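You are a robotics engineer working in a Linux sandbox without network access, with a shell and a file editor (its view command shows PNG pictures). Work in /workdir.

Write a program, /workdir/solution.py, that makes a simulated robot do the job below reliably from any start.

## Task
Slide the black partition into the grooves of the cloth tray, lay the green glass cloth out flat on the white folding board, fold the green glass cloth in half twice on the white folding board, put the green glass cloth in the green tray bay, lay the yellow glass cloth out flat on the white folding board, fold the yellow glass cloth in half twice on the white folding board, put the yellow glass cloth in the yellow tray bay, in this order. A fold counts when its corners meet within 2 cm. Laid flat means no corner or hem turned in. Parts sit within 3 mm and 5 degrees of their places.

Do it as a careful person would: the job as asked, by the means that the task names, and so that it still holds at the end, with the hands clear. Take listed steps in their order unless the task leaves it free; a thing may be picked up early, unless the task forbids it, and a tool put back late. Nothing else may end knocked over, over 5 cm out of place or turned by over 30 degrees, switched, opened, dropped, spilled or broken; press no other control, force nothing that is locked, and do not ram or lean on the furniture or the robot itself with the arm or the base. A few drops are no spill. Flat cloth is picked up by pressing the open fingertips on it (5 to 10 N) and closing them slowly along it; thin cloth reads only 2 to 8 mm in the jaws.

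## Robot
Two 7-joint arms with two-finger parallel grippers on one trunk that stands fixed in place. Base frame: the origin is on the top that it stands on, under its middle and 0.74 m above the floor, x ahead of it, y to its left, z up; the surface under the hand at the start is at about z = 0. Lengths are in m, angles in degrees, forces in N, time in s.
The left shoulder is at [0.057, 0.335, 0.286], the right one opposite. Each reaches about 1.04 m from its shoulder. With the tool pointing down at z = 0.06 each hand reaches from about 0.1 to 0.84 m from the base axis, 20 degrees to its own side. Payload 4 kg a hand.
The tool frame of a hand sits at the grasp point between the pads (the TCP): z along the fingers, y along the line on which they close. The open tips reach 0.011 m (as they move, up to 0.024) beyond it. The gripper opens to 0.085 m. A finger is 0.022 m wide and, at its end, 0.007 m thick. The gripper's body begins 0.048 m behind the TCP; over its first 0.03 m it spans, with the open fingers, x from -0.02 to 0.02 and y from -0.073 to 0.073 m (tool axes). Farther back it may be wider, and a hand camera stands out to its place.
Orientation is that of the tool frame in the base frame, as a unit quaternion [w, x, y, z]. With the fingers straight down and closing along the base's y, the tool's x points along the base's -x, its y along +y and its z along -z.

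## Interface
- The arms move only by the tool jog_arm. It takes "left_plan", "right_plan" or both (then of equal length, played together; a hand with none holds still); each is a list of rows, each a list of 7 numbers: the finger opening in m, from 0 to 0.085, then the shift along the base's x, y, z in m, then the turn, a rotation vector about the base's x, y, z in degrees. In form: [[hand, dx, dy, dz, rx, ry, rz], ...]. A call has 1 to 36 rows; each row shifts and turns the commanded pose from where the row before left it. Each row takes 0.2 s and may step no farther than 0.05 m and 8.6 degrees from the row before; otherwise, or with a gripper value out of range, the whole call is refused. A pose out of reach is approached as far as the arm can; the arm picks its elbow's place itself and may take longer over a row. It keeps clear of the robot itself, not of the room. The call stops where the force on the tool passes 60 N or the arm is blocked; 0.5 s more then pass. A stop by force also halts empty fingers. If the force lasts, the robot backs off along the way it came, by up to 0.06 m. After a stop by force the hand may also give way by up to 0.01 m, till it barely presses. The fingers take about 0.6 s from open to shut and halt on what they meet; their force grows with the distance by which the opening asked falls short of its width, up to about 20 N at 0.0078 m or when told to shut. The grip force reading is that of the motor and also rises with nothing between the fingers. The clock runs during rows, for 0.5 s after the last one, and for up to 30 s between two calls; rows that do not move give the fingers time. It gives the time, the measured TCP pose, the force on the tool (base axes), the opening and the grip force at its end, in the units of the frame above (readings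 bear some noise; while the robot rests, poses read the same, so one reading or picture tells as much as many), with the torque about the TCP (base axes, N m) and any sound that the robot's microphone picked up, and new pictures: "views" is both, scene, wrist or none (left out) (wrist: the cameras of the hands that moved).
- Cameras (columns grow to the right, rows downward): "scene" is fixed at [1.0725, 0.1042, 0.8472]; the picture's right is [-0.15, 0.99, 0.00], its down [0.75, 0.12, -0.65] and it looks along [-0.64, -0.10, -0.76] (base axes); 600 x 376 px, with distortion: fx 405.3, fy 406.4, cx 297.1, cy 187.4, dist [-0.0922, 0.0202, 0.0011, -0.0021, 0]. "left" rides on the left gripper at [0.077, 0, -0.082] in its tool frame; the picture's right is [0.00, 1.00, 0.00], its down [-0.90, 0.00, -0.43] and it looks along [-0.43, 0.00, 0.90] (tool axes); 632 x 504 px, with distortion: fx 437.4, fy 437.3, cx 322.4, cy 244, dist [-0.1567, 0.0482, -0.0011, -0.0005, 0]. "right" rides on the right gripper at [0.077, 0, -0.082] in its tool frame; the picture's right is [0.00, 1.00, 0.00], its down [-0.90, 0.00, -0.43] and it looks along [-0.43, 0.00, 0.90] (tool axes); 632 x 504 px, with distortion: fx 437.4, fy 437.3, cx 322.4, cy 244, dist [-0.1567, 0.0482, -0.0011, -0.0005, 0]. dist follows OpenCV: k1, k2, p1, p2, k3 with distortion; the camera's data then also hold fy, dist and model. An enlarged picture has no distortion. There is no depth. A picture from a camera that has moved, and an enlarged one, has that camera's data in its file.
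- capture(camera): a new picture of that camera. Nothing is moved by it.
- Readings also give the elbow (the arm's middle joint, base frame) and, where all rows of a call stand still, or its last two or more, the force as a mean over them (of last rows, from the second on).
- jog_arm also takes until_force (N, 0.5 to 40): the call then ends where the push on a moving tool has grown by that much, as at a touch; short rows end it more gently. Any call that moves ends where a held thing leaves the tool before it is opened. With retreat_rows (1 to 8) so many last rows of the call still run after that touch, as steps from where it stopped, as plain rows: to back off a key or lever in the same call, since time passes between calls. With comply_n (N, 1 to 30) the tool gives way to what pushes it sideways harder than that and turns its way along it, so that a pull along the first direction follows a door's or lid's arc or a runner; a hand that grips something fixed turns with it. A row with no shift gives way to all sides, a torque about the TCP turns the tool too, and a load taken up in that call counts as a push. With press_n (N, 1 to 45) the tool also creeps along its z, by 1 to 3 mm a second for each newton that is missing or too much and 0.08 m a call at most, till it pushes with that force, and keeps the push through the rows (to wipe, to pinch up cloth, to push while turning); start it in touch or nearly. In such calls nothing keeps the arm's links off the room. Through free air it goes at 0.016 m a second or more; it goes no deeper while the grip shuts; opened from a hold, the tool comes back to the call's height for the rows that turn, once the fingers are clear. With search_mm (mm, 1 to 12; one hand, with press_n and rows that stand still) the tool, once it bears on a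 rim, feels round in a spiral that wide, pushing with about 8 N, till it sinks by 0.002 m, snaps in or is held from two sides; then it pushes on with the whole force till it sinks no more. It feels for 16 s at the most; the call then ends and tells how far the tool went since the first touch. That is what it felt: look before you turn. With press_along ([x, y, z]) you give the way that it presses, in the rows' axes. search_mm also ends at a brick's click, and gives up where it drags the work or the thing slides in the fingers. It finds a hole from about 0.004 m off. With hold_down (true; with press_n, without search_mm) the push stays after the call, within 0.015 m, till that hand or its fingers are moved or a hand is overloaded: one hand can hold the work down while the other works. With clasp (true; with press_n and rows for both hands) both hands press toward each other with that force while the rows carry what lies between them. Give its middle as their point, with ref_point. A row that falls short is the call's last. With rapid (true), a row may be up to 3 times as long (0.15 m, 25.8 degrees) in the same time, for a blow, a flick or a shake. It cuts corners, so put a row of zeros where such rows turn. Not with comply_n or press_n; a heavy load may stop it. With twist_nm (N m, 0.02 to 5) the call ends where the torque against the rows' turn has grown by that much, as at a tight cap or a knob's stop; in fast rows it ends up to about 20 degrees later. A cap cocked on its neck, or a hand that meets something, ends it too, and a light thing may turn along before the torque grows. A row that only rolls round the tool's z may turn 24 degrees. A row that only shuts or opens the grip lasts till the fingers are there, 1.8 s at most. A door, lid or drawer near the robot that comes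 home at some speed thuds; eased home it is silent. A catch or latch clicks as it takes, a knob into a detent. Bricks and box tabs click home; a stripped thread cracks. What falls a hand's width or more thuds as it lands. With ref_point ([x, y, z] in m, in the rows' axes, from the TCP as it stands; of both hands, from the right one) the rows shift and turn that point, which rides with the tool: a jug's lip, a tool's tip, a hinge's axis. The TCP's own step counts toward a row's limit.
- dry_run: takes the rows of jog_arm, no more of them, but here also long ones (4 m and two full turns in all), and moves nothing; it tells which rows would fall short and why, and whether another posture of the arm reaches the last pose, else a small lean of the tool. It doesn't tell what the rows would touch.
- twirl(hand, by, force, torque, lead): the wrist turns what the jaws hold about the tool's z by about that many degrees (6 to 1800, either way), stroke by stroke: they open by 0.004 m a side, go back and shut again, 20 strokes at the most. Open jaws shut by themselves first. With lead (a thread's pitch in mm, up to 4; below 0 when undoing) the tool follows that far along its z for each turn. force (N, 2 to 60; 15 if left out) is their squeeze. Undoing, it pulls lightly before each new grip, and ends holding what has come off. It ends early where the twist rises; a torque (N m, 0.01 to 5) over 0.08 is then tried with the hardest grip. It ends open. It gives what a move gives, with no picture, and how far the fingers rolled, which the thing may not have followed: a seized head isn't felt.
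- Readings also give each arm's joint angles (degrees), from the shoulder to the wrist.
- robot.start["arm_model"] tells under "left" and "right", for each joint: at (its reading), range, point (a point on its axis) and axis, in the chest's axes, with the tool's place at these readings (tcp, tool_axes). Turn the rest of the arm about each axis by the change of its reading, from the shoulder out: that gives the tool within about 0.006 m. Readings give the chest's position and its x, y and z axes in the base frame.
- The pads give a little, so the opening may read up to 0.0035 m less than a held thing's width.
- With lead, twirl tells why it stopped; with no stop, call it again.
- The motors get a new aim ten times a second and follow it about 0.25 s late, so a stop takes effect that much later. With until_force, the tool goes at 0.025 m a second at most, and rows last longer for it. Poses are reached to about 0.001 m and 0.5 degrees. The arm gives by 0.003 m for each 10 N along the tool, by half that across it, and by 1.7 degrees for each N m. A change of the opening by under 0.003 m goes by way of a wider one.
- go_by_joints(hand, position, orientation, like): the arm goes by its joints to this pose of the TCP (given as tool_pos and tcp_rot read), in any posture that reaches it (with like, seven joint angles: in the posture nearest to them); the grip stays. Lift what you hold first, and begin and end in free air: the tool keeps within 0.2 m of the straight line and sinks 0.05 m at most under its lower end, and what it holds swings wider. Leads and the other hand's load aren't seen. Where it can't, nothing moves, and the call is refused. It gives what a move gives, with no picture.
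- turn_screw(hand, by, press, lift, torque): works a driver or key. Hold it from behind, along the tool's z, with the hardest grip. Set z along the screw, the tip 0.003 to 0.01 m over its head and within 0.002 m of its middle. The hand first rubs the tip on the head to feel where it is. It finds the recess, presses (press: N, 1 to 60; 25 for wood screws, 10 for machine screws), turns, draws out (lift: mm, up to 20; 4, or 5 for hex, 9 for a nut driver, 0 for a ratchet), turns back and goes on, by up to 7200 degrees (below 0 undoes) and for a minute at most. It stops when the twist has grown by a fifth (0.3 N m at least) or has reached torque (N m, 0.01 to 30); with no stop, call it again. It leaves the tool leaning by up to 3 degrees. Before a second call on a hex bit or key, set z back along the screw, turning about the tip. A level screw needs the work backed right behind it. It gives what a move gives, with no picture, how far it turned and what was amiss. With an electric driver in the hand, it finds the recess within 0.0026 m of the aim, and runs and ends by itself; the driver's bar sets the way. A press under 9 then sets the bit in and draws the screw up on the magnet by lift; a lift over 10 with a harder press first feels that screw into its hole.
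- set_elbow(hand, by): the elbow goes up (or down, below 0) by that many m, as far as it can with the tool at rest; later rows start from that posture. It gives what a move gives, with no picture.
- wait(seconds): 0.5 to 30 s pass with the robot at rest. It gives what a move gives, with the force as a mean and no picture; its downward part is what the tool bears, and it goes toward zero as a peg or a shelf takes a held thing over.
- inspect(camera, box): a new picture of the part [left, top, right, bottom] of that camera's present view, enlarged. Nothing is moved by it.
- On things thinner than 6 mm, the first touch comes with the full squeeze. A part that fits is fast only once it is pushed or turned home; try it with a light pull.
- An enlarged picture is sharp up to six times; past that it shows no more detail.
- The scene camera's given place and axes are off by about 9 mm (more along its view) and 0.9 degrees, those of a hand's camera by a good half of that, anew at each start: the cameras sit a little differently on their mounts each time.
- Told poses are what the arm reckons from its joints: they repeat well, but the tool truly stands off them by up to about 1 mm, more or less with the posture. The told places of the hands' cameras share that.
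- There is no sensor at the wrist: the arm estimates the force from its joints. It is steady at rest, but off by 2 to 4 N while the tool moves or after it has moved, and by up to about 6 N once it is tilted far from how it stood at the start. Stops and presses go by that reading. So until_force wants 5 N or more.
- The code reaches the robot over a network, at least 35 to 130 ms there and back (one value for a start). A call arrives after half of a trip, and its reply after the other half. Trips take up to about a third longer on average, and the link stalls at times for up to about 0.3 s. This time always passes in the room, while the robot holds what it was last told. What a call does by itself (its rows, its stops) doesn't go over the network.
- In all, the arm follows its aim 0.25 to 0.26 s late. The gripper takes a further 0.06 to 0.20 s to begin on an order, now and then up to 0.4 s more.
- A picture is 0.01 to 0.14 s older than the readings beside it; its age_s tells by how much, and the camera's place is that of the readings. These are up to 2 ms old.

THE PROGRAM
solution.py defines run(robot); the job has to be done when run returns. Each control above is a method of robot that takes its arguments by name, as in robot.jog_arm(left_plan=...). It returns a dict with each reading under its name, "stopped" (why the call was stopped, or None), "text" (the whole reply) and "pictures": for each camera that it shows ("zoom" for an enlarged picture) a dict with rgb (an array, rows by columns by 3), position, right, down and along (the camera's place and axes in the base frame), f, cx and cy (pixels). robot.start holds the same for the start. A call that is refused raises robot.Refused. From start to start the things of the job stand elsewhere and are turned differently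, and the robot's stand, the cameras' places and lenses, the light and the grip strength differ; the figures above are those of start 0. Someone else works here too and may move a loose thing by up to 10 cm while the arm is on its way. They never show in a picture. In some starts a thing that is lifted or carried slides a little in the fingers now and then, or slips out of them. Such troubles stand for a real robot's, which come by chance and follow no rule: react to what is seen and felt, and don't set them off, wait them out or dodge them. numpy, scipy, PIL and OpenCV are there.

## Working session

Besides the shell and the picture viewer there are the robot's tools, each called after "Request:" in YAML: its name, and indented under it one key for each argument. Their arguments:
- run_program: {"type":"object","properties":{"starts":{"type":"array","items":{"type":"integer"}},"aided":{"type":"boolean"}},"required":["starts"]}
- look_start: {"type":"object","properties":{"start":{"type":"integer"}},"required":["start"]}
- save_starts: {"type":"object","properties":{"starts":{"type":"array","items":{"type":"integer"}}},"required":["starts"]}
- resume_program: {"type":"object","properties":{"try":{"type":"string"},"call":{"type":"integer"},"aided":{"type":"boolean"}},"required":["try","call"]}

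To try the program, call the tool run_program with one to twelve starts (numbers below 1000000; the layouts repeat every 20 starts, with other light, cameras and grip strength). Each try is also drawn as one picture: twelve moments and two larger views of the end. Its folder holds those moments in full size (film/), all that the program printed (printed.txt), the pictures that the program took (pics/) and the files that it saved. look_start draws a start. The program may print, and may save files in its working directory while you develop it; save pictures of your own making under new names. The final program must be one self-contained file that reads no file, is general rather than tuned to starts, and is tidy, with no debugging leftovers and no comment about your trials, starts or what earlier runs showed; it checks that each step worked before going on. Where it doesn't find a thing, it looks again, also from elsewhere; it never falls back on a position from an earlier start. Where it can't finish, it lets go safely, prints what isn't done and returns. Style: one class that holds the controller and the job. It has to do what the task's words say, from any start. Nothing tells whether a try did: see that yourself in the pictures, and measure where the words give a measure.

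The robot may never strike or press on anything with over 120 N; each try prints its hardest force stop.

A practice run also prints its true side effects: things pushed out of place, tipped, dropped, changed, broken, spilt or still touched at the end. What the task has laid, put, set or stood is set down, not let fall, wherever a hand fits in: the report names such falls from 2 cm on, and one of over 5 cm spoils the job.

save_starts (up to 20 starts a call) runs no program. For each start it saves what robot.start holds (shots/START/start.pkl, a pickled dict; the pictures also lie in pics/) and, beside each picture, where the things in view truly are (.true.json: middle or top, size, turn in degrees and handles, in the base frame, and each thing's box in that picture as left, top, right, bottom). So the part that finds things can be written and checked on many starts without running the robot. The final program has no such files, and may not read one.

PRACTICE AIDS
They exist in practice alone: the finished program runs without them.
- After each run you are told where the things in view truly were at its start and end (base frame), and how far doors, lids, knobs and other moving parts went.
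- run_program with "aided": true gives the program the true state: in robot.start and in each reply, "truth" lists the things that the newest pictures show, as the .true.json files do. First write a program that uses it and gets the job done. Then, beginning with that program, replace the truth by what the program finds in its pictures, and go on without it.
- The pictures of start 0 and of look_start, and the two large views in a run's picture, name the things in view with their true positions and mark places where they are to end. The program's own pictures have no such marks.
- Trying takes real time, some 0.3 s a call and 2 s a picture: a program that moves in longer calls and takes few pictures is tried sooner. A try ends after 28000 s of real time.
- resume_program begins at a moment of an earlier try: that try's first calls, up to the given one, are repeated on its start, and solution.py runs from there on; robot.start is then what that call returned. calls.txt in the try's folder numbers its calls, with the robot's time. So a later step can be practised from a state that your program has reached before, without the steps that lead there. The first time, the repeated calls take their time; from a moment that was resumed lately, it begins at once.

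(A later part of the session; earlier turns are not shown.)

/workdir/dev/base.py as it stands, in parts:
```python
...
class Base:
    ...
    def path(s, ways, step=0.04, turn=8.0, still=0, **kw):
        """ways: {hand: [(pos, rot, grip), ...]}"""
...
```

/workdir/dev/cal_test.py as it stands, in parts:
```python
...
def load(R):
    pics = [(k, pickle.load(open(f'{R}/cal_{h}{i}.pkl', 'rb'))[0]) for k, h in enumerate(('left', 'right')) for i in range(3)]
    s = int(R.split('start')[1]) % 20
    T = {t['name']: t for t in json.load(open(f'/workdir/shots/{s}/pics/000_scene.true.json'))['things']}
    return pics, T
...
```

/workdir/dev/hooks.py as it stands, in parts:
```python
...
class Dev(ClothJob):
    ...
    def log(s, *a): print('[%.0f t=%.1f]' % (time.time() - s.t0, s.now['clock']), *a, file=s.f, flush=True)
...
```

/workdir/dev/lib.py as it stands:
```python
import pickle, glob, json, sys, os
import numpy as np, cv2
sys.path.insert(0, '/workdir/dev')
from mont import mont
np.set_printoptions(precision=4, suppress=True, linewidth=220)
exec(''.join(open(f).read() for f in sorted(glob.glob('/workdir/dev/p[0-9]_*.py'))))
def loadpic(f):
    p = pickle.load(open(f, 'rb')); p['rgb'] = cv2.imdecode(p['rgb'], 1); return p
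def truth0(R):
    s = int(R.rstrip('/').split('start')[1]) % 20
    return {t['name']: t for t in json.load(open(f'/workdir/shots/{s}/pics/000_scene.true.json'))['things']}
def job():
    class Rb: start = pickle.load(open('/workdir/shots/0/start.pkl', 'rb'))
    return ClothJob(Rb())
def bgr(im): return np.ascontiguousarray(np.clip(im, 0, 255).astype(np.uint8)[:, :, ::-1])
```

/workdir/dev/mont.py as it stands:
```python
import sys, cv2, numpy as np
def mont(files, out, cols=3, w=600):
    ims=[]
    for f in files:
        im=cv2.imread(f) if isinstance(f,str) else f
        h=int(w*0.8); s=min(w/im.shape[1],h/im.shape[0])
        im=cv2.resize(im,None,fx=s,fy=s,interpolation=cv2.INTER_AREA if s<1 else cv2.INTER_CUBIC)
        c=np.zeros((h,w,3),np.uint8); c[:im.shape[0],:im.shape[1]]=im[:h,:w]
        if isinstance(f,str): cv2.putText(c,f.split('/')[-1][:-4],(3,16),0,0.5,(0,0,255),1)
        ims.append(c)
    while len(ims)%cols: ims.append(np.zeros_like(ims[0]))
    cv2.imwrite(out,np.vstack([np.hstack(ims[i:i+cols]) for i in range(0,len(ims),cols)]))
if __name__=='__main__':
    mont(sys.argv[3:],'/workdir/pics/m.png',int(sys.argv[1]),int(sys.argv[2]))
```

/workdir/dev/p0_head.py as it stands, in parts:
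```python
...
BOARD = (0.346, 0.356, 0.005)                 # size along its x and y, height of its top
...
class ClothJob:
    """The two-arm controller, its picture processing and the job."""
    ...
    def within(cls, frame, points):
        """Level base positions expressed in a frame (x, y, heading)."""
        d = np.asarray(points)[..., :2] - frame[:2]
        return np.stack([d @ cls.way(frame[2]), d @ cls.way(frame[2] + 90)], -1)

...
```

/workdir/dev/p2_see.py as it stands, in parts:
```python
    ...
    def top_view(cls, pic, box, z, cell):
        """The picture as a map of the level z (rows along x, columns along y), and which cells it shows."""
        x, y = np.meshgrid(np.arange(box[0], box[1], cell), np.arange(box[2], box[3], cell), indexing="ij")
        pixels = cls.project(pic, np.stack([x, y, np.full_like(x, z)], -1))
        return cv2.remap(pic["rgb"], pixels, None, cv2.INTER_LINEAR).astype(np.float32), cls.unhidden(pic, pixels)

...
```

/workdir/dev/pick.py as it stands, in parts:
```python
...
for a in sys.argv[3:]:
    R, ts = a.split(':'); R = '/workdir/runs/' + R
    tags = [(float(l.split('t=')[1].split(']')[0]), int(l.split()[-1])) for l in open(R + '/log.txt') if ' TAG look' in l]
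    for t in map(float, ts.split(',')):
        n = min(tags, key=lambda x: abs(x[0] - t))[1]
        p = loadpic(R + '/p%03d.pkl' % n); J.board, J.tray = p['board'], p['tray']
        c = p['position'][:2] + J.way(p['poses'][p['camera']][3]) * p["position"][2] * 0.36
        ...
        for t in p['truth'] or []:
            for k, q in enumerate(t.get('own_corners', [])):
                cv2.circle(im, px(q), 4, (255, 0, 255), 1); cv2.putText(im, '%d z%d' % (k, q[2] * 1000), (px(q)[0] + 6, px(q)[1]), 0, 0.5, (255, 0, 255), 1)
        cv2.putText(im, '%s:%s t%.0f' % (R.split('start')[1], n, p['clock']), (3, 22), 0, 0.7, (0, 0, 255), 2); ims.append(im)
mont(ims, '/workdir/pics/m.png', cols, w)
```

View /workdir/pics/m.png

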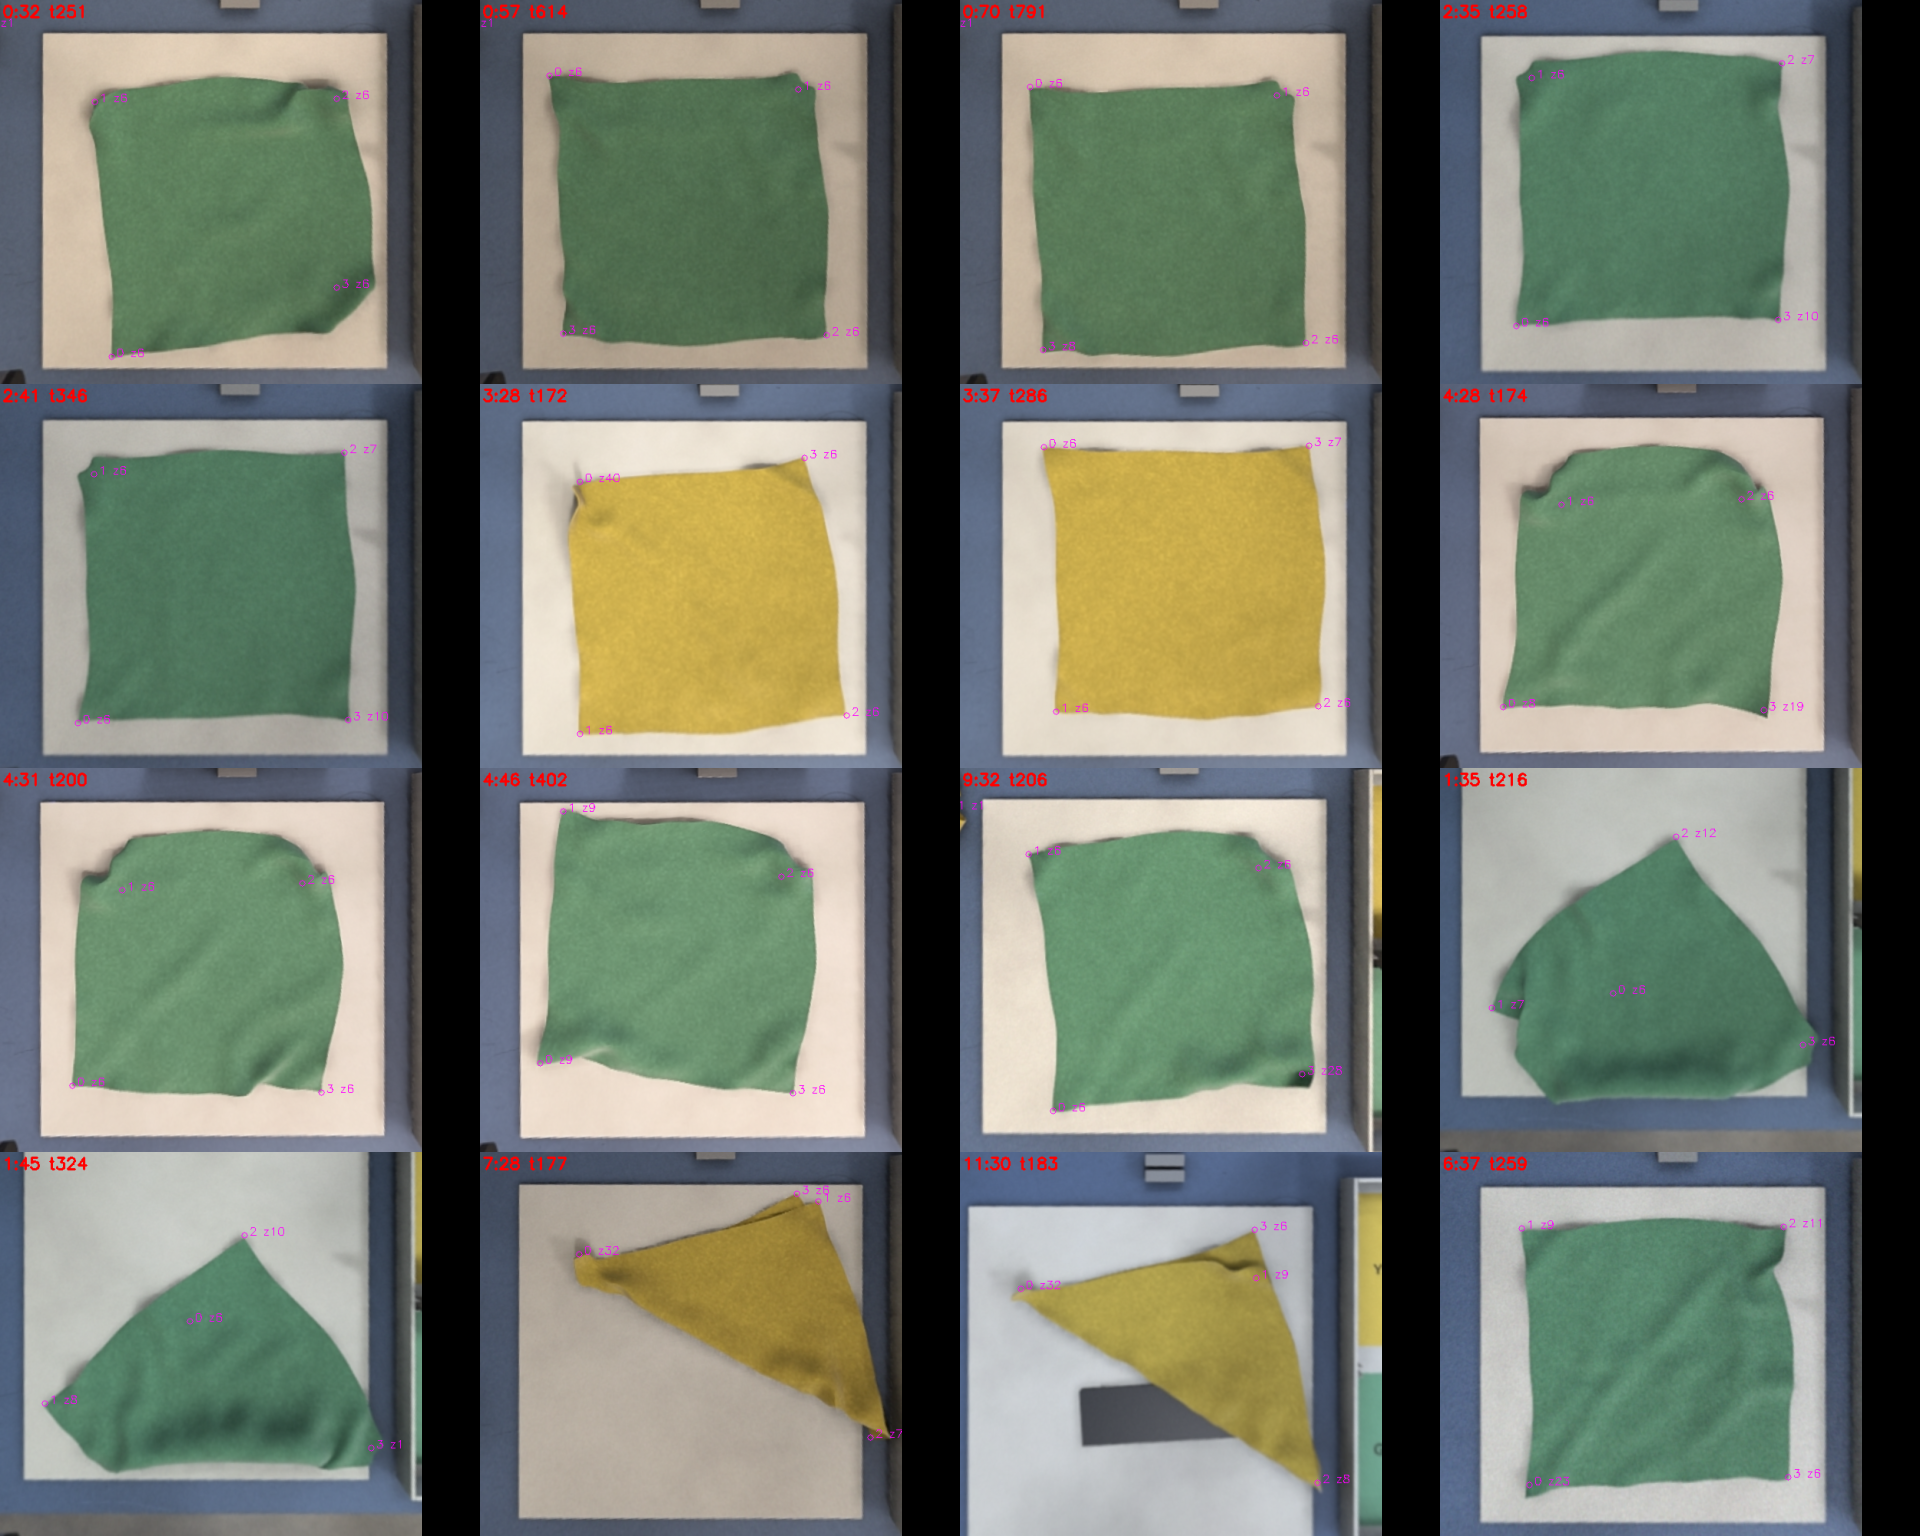

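```bash
cd /workdir/dev; cat > fold_view.py <<'E'
from lib import *
J = job(); ims = []
for R in sys.argv[1:]:
    R = '/workdir/runs/' + R
    tags = [(l.split()[-2], int(l.split()[-1])) for l in open(R + '/log.txt') if ' TAG ' in l]
    looks = [n for t, n in tags if t == 'look'][-3:]
    for n in sorted(looks + [n for t, n in tags if t in ('hung', 'spine')][-2:]):
        p = loadpic(R + '/p%03d.pkl' % n); J.board, J.tray = p['board'], p['tray']
        if n in looks:
            cs = [np.array(t['own_corners']) for t in p['truth'] if 'own_corners' in t]; cs = max(cs, key=lambda c: c[:, 1].mean())
            c = cs.mean(0)[:2] + ([-0.05, 0.0] if n == looks[0] else [-0.05, 0.05]); r = 0.16 if n == looks[0] else 0.12
            box = (c[0] - r, c[0] + r, c[1] - r, c[1] + r); cell = r / 200; im = bgr(J.top_view(p, box, 0.008, cell)[0])
            px = lambda q: (int((q[1] - box[2]) / cell), int((q[0] - box[0]) / cell))
            for k, q in enumerate(cs): cv2.circle(im, px(q), 3, (255, 0, 255), 1); cv2.putText(im, 'z%d' % (q[2] * 1000), (px(q)[0] + 6, px(q)[1]), 0, 0.4, (255, 0, 255), 1)
        else: im = bgr(p['rgb'])
        cv2.putText(im, '%s:%s t%.0f' % (R.split('start')[1], n, p['clock']), (3, 22), 0, 0.7, (0, 0, 255), 2); ims.append(im)
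mont(ims, '/workdir/pics/m.png', 5, 380)
E
python3 fold_view.py 033_start1 033_start4 033_start6 033_start7
python3 - <<'E'
import sys,re; sys.path.insert(0,'/workdir/dev')
from lib import *
for i in range(12):
    R='/workdir/runs/033_start%d'%i
    f=sorted(glob.glob(R+'/p0*.pkl'))
    p=loadpic(f[min(len(f)-1,19)]); T=truth0(R)
    t=[v for k,v in T.items() if 'cloth tray' in k][0]; b=[v for k,v in T.items() if 'board' in k][0]
    pos=lambda v: np.array((v.get('middle') or v.get('top'))[:2]) if (v.get('middle') or v.get('top')) else v
    try: print(i, np.round((p['tray'][:2]-pos(t))*1000,1), round(p['tray'][2],2), np.round((p['board'][:2]-pos(b))*1000,1), round(p['board'][2],2))
    except Exception as e: print(i, p['tray'], p['board'], list(t.keys()), list(b.keys()))
print(pickle.load(open('/workdir/shots/0/start.pkl','rb'))['arm_model']['left']['range'])
E
grep -h " hung \| spine " /workdir/runs/033_start{1,4,6,7}/log.txt | grep -v TAG
```

```text
0 [ 0.5203  0.4142 -0.059 ] [0.5358 0.1045 0.0064] ['name', 'centre', 'size', 'yaw', 'tilt', 'foot_top_z', 'box'] ['name', 'top', 'size', 'yaw']
1 [0.521  0.4147 0.014 ] [ 0.5359  0.1049 -0.0064] ['name', 'centre', 'size', 'yaw', 'tilt', 'foot_top_z', 'box'] ['name', 'top', 'size', 'yaw']
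2 [0.5192 0.4149 0.0054] [0.5343 0.104  0.0518] ['name', 'centre', 'size', 'yaw', 'tilt', 'foot_top_z', 'box'] ['name', 'top', 'size', 'yaw']
3 [0.5195 0.4343 0.1151] [0.5341 0.1046 0.0587] ['name', 'centre', 'size', 'yaw', 'tilt', 'foot_top_z', 'box'] ['name', 'top', 'size', 'yaw']
4 [0.5192 0.415  0.0622] [0.5344 0.1048 0.0816] ['name', 'centre', 'size', 'yaw', 'tilt', 'foot_top_z', 'box'] ['name', 'top', 'size', 'yaw']
5 [0.4201 0.4652 0.0457] [ 0.4345  0.1556 -0.0213] ['name', 'centre', 'size', 'yaw', 'tilt', 'foot_top_z', 'box'] ['name', 'top', 'size', 'yaw']
6 [0.471  0.465  0.0135] [ 0.4858  0.155  -0.0562] ['name', 'centre', 'size', 'yaw', 'tilt', 'foot_top_z', 'box'] ['name', 'top', 'size', 'yaw']
7 [ 0.5193  0.4145 -0.1213] [ 0.5338  0.105  -0.0183] ['name', 'centre', 'size', 'yaw', 'tilt', 'foot_top_z', 'box'] ['name', 'top', 'size', 'yaw']
8 [0.5199 0.4149 0.0203] [0.5347 0.1046 0.0488] ['name', 'centre', 'size', 'yaw', 'tilt', 'foot_top_z', 'box'] ['name', 'top', 'size', 'yaw']
9 [ 0.4689  0.4145 -0.0209] [ 0.4838  0.1044 -0.0157] ['name', 'centre', 'size', 'yaw', 'tilt', 'foot_top_z', 'box'] ['name', 'top', 'size', 'yaw']
10 [ 0.4695  0.4141 -0.0104] [0.4846 0.1045 0.0686] ['name', 'centre', 'size', 'yaw', 'tilt', 'foot_top_z', 'box'] ['name', 'top', 'size', 'yaw']
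11 [ 0.5197  0.4647 -0.0343] [ 0.5345  0.1549 -0.0565] ['name', 'centre', 'size', 'yaw', 'tilt', 'foot_top_z', 'box'] ['name', 'top', 'size', 'yaw']
[[-175.0, 175.0], [-126.0, 126.0], [-175.0, 175.0], [2.0, 145.0], [-175.0, 175.0], [-117.0, 117.0], [-175.0, 175.0]]
[1603 t=465.9] hung [[0.647, -0.139, 0.052], [0.637, -0.129, 0.05], [0.615, -0.111, 0.038], [0.618, -0.113, 0.054]]
[1711 t=491.9] spine [[0.645, 0.011, 0.013], [0.635, 0.012, 0.006], [0.617, 0.006, 0.006], [0.609, 0.035, 0.007]]
[2056 t=573.2] hung [[0.641, -0.139, 0.049], [0.624, -0.144, 0.048], [0.61, -0.119, 0.039], [0.61, -0.1, 0.051]]
[2157 t=599.8] spine [[0.654, 0.047, 0.006], [0.635, 0.026, 0.006], [0.618, 0.021, 0.006], [0.621, 0.031, 0.006]]
[1173 t=319.8] hung [[0.571, -0.087, 0.048], [0.57, -0.077, 0.044], [0.568, -0.064, 0.04], [0.565, -0.057, 0.054]]
[1289 t=348.8] spine [[0.592, 0.092, 0.009], [0.571, 0.059, 0.009], [0.573, 0.061, 0.008], [0.574, 0.08, 0.006]]
[2204 t=559.3] hung [[0.639, -0.135, 0.048], [0.619, -0.13, 0.047], [0.61, -0.123, 0.044], [0.615, -0.099, 0.051]]
[2319 t=589.2] spine [[0.647, 0.035, 0.006], [0.619, 0.021, 0.006], [0.611, 0.023, 0.006], [0.596, 0.045, 0.006]]
```

View /workdir/pics/m.png

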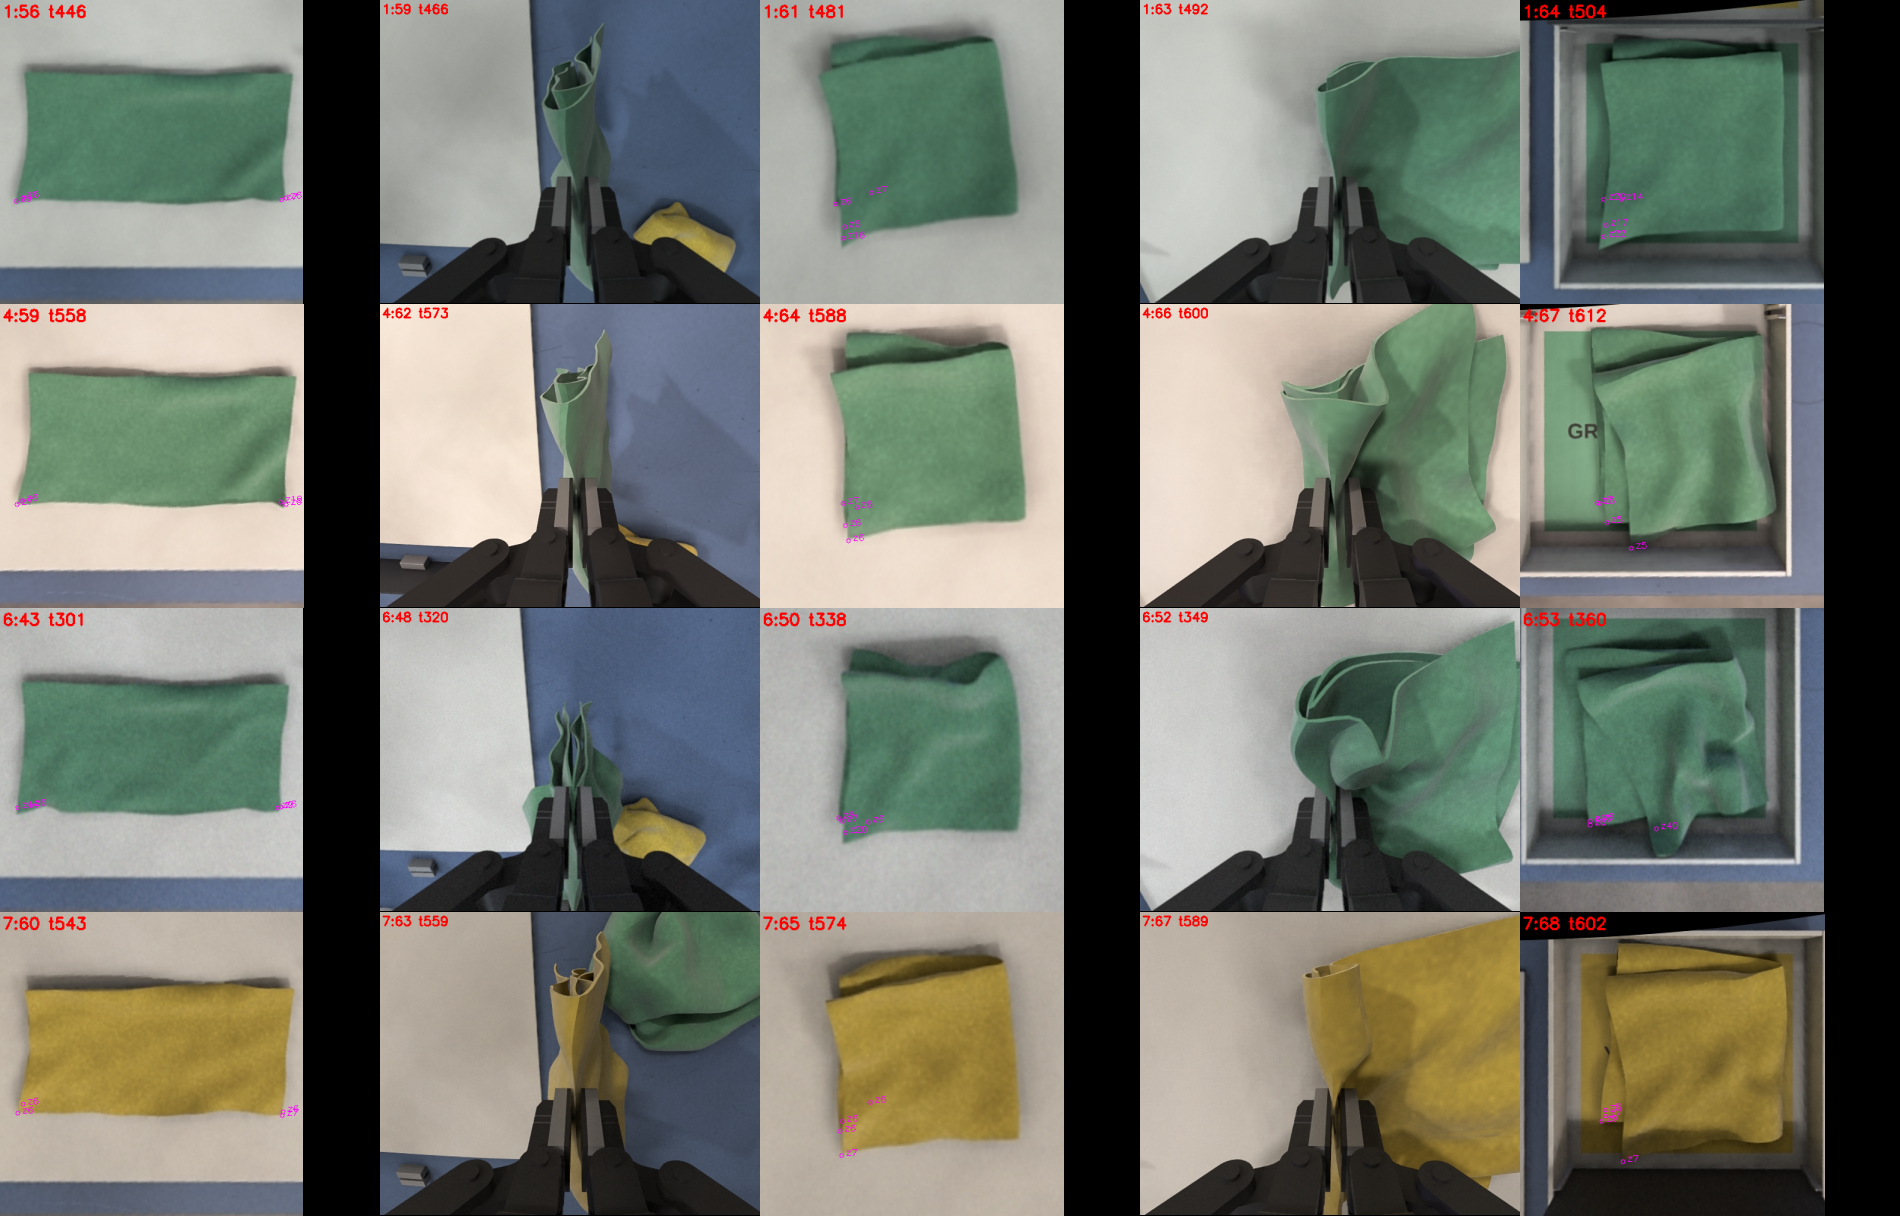

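```bash
cd /workdir/dev; cat > pinches.py <<'E'
from lib import *
import re, ast
rows = []
def parse(l):
    out = {}
    for m in re.finditer(r"\('(l|r)', (\[[^\]]*\]), 'F', (\[[^\]]*\]), 'o', ([\d.\-e]+)", l):
        out[m.group(1)] = (np.array(ast.literal_eval(m.group(2))), np.array(ast.literal_eval(m.group(3))), float(m.group(4)))
    return out
for R in sorted(glob.glob('/workdir/runs/%s_start*' % sys.argv[1])):
    L = [l for l in open(R + '/log.txt')]
    board = None
    for k, l in enumerate(L):
        if '] pinch ' not in l: continue
        js = [j for j in range(k) if '  jog' in L[j]][-5:]
        if 'press_n' not in L[js[1]]: continue
        hov = [int(x.split()[-1]) for x in L[max(0, k - 16):k] if 'TAG hover' in x]
        if board is None: board = loadpic(R + '/p%03d.pkl' % hov[-1])['board']
        nxt = next((parse(x) for x in L[k:k + 4] if '  jog' in x), {})
        for n, (h, (pose, F, o)) in enumerate(parse(L[js[1]]).items()):
            d = parse(L[js[0]])[h]
            loc = ClothJob.within(board, pose[:2]); edge = (np.abs(loc) - np.array(BOARD[:2]) / 2).max()
            rows.append(dict(run=R.split('/')[-1], t=float(l.split('t=')[1].split(']')[0]), h=h, pose=pose, F=F, gathered=o, o1=parse(L[js[3]])[h][2], o=parse(L[js[4]])[h][2], edge=edge, lean=np.hypot(*pose[4:]), z0=d[0][2],
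                             pic=hov[-len(parse(L[js[1]])) + n], after=nxt.get(h, (0, 0, -1))[2], w=d[2]))
pickle.dump(rows, open('/tmp/pinches.pkl', 'wb'))
o = np.array([r['o'] for r in rows]); print(len(rows), np.histogram(o, [-1, 0.0001, 0.001, 0.002, 0.003, 0.005, 0.008, 1])[0])
for r in rows:
    if r['o'] < 0.0015: print(r['run'][4:], int(r['t']), r['h'], r['pose'][:4].round(3), 'lean %.0f edge %.3f' % (r['lean'], r['edge']), 'F', r['F'], r['o1'], r['o'], r['after'], r['pic'])
for h in 'lr':
    for name, sel in (('edge', lambda r: abs(r['edge']) < 0.025), ('board', lambda r: r['edge'] <= -0.025), ('table', lambda r: r['edge'] >= 0.025)):
        a = [r['o'] for r in rows if r['h'] == h and sel(r)]; print(h, name, len(a), sum(x < 0.001 for x in a))
E
python3 pinches.py 033; cd /workdir; grep -B3 -A3 "left the tool" runs/033_start*/log.txt | cut -c1-220 | head -40; grep -B8 "] hold" runs/033_start11/log.txt | cut -c1-200
```

```text
runs/033_start0/log.txt-[1383 t=384.2]   jog 1 {} ('r', [0.458, 0.044, 0.032, -235.282, -0.203, 0.106], 'F', [0.1, -1.4, 2.5], 'o', 0.0012, 'j7', -67.6, 'el', [0.21, -0.02, 0.52])
runs/033_start0/log.txt-[1389 t=385.4]   jog 3 {} ('r', [0.458, 0.045, 0.05, -235.282, -0.256, 0.005], 'F', [-1.1, -2.0, -1.7], 'o', 0.0012, 'j7', -68.6, 'el', [0.2, -0.02, 0.53])
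runs/033_start0/log.txt-[1389 t=385.4] pinch True 0.044 [('right', 0.0012)]
runs/033_start0/log.txt:[1406 t=388.5] NOTE ['stopped in row 13 (right hand): the held thing left the tool; the commanded pose is now the measured one']
runs/033_start0/log.txt-[1406 t=388.5]   jog 18 {} ('r', [0.498, 0.166, 0.366, -202.484, 10.72, 12.055], 'F', [-2.4, -1.8, 0.0], 'o', 0.0, 'j7', -58.8, 'el', [0.2, -0.08, 0.6])
runs/033_start0/log.txt-[1412 t=391.9]   jog 9 {'rapid': True} ('r', [0.361, -0.421, 0.256, -89.919, 0.648, 0.324], 'F', [-1.2, 0.9, 0.1], 'o', 0.0, 'j7', 82.0, 'el', [0.07, -0.47, 0.68])
runs/033_start0/log.txt-[1417 t=394.2]   jog 8 {'rapid': True} ('l', [0.421, 0.094, 0.418, 5.044, -0.239, 0.219], 'F', [0.4, 0.2, 1.2], 'o', 0.0849, 'j7', 129.5, 'el', [0.21, 0.32, 0.68])
--
runs/033_start0/log.txt-[4122 t=1206.9] TAG hover 103
runs/033_start0/log.txt-[4125 t=1208.3]   jog 3 {} ('l', [0.598, 0.094, 0.03, 205.766, 0.163, -0.198], 'F', [-0.1, 0.1, 0.3], 'o', 0.0444, 'j7', -19.1, 'el', [0.32, 0.07, 0.49])
runs/033_start0/log.txt-[4131 t=1210.2]   jog 6 {'press_n': 6.0} ('l', [0.606, 0.081, 0.031, 205.878, -0.051, 0.223], 'F', [-0.9, 2.5, 8.6], 'o', 0.0144, 'j7', -22.0, 'el', [0.32, 0.06, 0.48])
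runs/033_start0/log.txt:[4136 t=1211.7] NOTE ['stopped in row 1 (left hand): the held thing left the tool; the commanded pose is now the measured one']
runs/033_start0/log.txt-[4136 t=1211.7]   jog 1 {} ('l', [0.607, 0.079, 0.032, 205.878, 0.026, -0.112], 'F', [0.7, -1.2, 0.8], 'o', 0.012, 'j7', -22.0, 'el', [0.32, 0.07, 0.48])
runs/033_start0/log.txt-[4139 t=1212.7]   jog 1 {} ('l', [0.607, 0.079, 0.032, 205.878, 0.026, -0.112], 'F', [0.9, -0.5, -0.3], 'o', 0.0021, 'j7', -21.9, 'el', [0.32, 0.07, 0.48])
runs/033_start0/log.txt-[4143 t=1214.5]   jog 2 {} ('l', [0.606, 0.079, 0.051, 205.878, 0.026, -0.112], 'F', [0.4, 0.1, -0.8], 'o', 0.0021, 'j7', -22.6, 'el', [0.32, 0.07, 0.49])
--
runs/033_start0/log.txt-[6218 t=1887.7]   jog 1 {} ('r', [0.462, -0.011, 0.035, -117.896, -0.039, -0.157], 'F', [-1.9, 0.0, 4.3], 'o', 0.0015, 'j7', 38.9, 'el', [0.27, -0.1, 0.57])
runs/033_start0/log.txt-[6222 t=1888.7]   jog 2 {} ('r', [0.461, -0.011, 0.052, -117.738, -0.137, -0.217], 'F', [-1.1, -0.2, -1.3], 'o', 0.0012, 'j7', 38.2, 'el', [0.26, -0.11, 0.58])
runs/033_start0/log.txt-[6222 t=1888.7] pinch True 0.044 [('right', 0.0012)]
runs/033_start0/log.txt:[6231 t=1890.7] NOTE ['stopped in row 7 (right hand): the held thing left the tool; the commanded pose is now the measured one']
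runs/033_start0/log.txt-[6231 t=1890.7]   jog 21 {} ('r', [0.479, 0.053, 0.213, -101.607, 0.388, 0.612], 'F', [-0.9, 0.8, 2.6], 'o', 0.0, 'j7', 43.6, 'el', [0.23, -0.13, 0.61])
--
runs/033_start11/log.txt-[136 t=60.6]   jog 4 {} ('l', [0.319, 0.179, 0.052, 90.0, -0.162, 0.324], 'F', [-0.5, -0.7, -1.5], 'o', 0.0027, 'j7', 37.8, 'el', [0.25, 0.27, 0.66])
runs/033_start11/log.txt-[140 t=62.2]   jog 5 {} ('l', [0.319, 0.18, 0.118, 89.919, -0.162, 0.324], 'F', [0.8, -2.6, -0.9], 'o', 0.0027, 'j7', 45.3, 'el', [0.2, 0.31, 0.68])
runs/033_start11/log.txt-[144 t=64.2]   jog 7 {} ('l', [0.535, 0.185, 0.12, 90.0, -0.081, -0.081], 'F', [-0.1, -0.4, -2.8], 'o', 0.004, 'j7', 59.7, 'el', [0.32, 0.32, 0.62])
runs/033_start11/log.txt:[147 t=65.3] NOTE ['stopped in row 4 (left hand): the held thing left the tool; the commanded pose is now the measured one']
runs/033_start11/log.txt-[147 t=65.3]   jog 11 {'rapid': True} ('r', [0.364, -0.312, 0.254, -74.382, 5.063, -0.533], 'F', [1.0, -1.8, -1.4], 'o', 0.0853, 'j7', 101.1, 'el', [0.06, -0.34, 0.71])
runs/033_start11/log.txt-[151 t=68.7]   jog 14 {} ('r', [0.381, 0.147, 0.234, -5.2, 28.045, 0.001], 'F', [1.2, -2.2, -0.2], 'o', 0.0853, 'j7', 79.1, 'el', [0.21, -0.14, 0.63])
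runs/033_start11/log.txt-[156 t=68.7]   pic 21 right
--
runs/033_start2/log.txt-[1168 t=361.7]   jog 1 {} ('l', [0.632, 0.207, 0.031, 132.971, 0.105, -0.046], 'F', [0.4, 0.3, 3.4], 'o', 0.0032, 'j7', 32.4, 'el', [0.4, 0.28, 0.54]) ('r', [0.433, 0.204, 0.03, -132.715, 0.072, 0
runs/033_start2/log.txt-[1175 t=362.9]   jog 3 {} ('l', [0.631, 0.208, 0.049, 132.971, -0.046, -0.105], 'F', [0.2, 0.4, -0.5], 'o', 0.0032, 'j7', 32.5, 'el', [0.39, 0.28, 0.54]) ('r', [0.433, 0.203, 0.047, -132.715, -0.0
runs/033_start2/log.txt-[1175 t=362.9] pinch True 0.044 [('left', 0.0032), ('right', 0.0019)]
runs/033_start2/log.txt:[1201 t=366.9] NOTE ['stopped in row 18 (right hand): the held thing left the tool; the commanded pose is now the measured one']
runs/033_start2/log.txt-[1201 t=366.9]   jog 19 {} ('l', [0.737, 0.208, 0.296, 217.307, 12.278, -1.914], 'F', [0.0, -1.7, 0.6], 'o', 0.0027, 'j7', -43.6, 'el', [0.36, 0.26, 0.57]) ('r', [0.718, 0.008, 0.294, -49.004, 20.
runs/033_start2/log.txt-[1218 t=370.3]   jog 14 {} ('l', [0.742, 0.206, 0.03, 217.196, 0.145, -0.072], 'F', [0.5, 0.0, 0.3], 'o', 0.0027, 'j7', -43.2, 'el', [0.44, 0.25, 0.44])
runs/033_start2/log.txt-[1228 t=372.3]   jog 7 {'press_n': 6.0} ('l', [0.729, 0.226, 0.024, 217.45, 0.291, -0.143], 'F', [2.0, -0.1, 4.3], 'o', 0.0491, 'j7', -41.2, 'el', [0.44, 0.25, 0.45])
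--
runs/033_start3/log.txt-[936 t=303.4]   jog 1 {} ('l', [0.427, 0.212, 0.033, 52.464, 0.204, -0.155], 'F', [0.5, 0.3, 2.1], 'o', 0.0025, 'j7', 113.0, 'el', [0.3, 0.25, 0.63])
runs/033_start3/log.txt-[946 t=305.4]   jog 7 {'press_n': 6.0} ('l', [0.408, 0.226, 0.029, 52.311, 0.357, -0.207], 'F', [1.7, 0.0, 0.2], 'o', 0.048, 'j7', 113.8, 'el', [0.29, 0.26, 0.63])
[136 t=60.6]   jog 4 {} ('l', [0.319, 0.179, 0.052, 90.0, -0.162, 0.324], 'F', [-0.5, -0.7, -1.5], 'o', 0.0027, 'j7', 37.8, 'el', [0.25, 0.27, 0.66])
[140 t=62.2]   jog 5 {} ('l', [0.319, 0.18, 0.118, 89.919, -0.162, 0.324], 'F', [0.8, -2.6, -0.9], 'o', 0.0027, 'j7', 45.3, 'el', [0.2, 0.31, 0.68])
[144 t=64.2]   jog 7 {} ('l', [0.535, 0.185, 0.12, 90.0, -0.081, -0.081], 'F', [-0.1, -0.4, -2.8], 'o', 0.004, 'j7', 59.7, 'el', [0.32, 0.32, 0.62])
[147 t=65.3] NOTE ['stopped in row 4 (left hand): the held thing left the tool; the commanded pose is now the measured one']
[147 t=65.3]   jog 11 {'rapid': True} ('r', [0.364, -0.312, 0.254, -74.382, 5.063, -0.533], 'F', [1.0, -1.8, -1.4], 'o', 0.0853, 'j7', 101.1, 'el', [0.06, -0.34, 0.71])
[151 t=68.7]   jog 14 {} ('r', [0.381, 0.147, 0.234, -5.2, 28.045, 0.001], 'F', [1.2, -2.2, -0.2], 'o', 0.0853, 'j7', 79.1, 'el', [0.21, -0.14, 0.63])
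[156 t=68.7]   pic 21 right
[160 t=71.2]   jog 9 {'rapid': True} ('r', [0.36, -0.421, 0.26, -90.0, 0.081, 0.405], 'F', [0.6, -0.9, -0.6], 'o', 0.0853, 'j7', 107.9, 'el', [0.09, -0.34, 0.71])
[160 t=71.2] hold [ 0.001   0.011  30.5745] 0.09859154929577464Traceback (most recent call last):
  File "/workdir/dev/pinches.py", line 22, in <module>
    rows.append(dict(run=R.split('/')[-1], t=float(l.split('t=')[1].split(']')[0]), h=h, pose=pose, F=F, gathered=o, o1=parse(L[js[3]])[h][2], o=parse(L[js[4]])[h][2], edge=edge, lean=np.hypot(*pose[4:]), z0=d[0][2],
                                                                                                                                                 ~~~~~~~~~~~~~~~^^^
KeyError: 'r'
```

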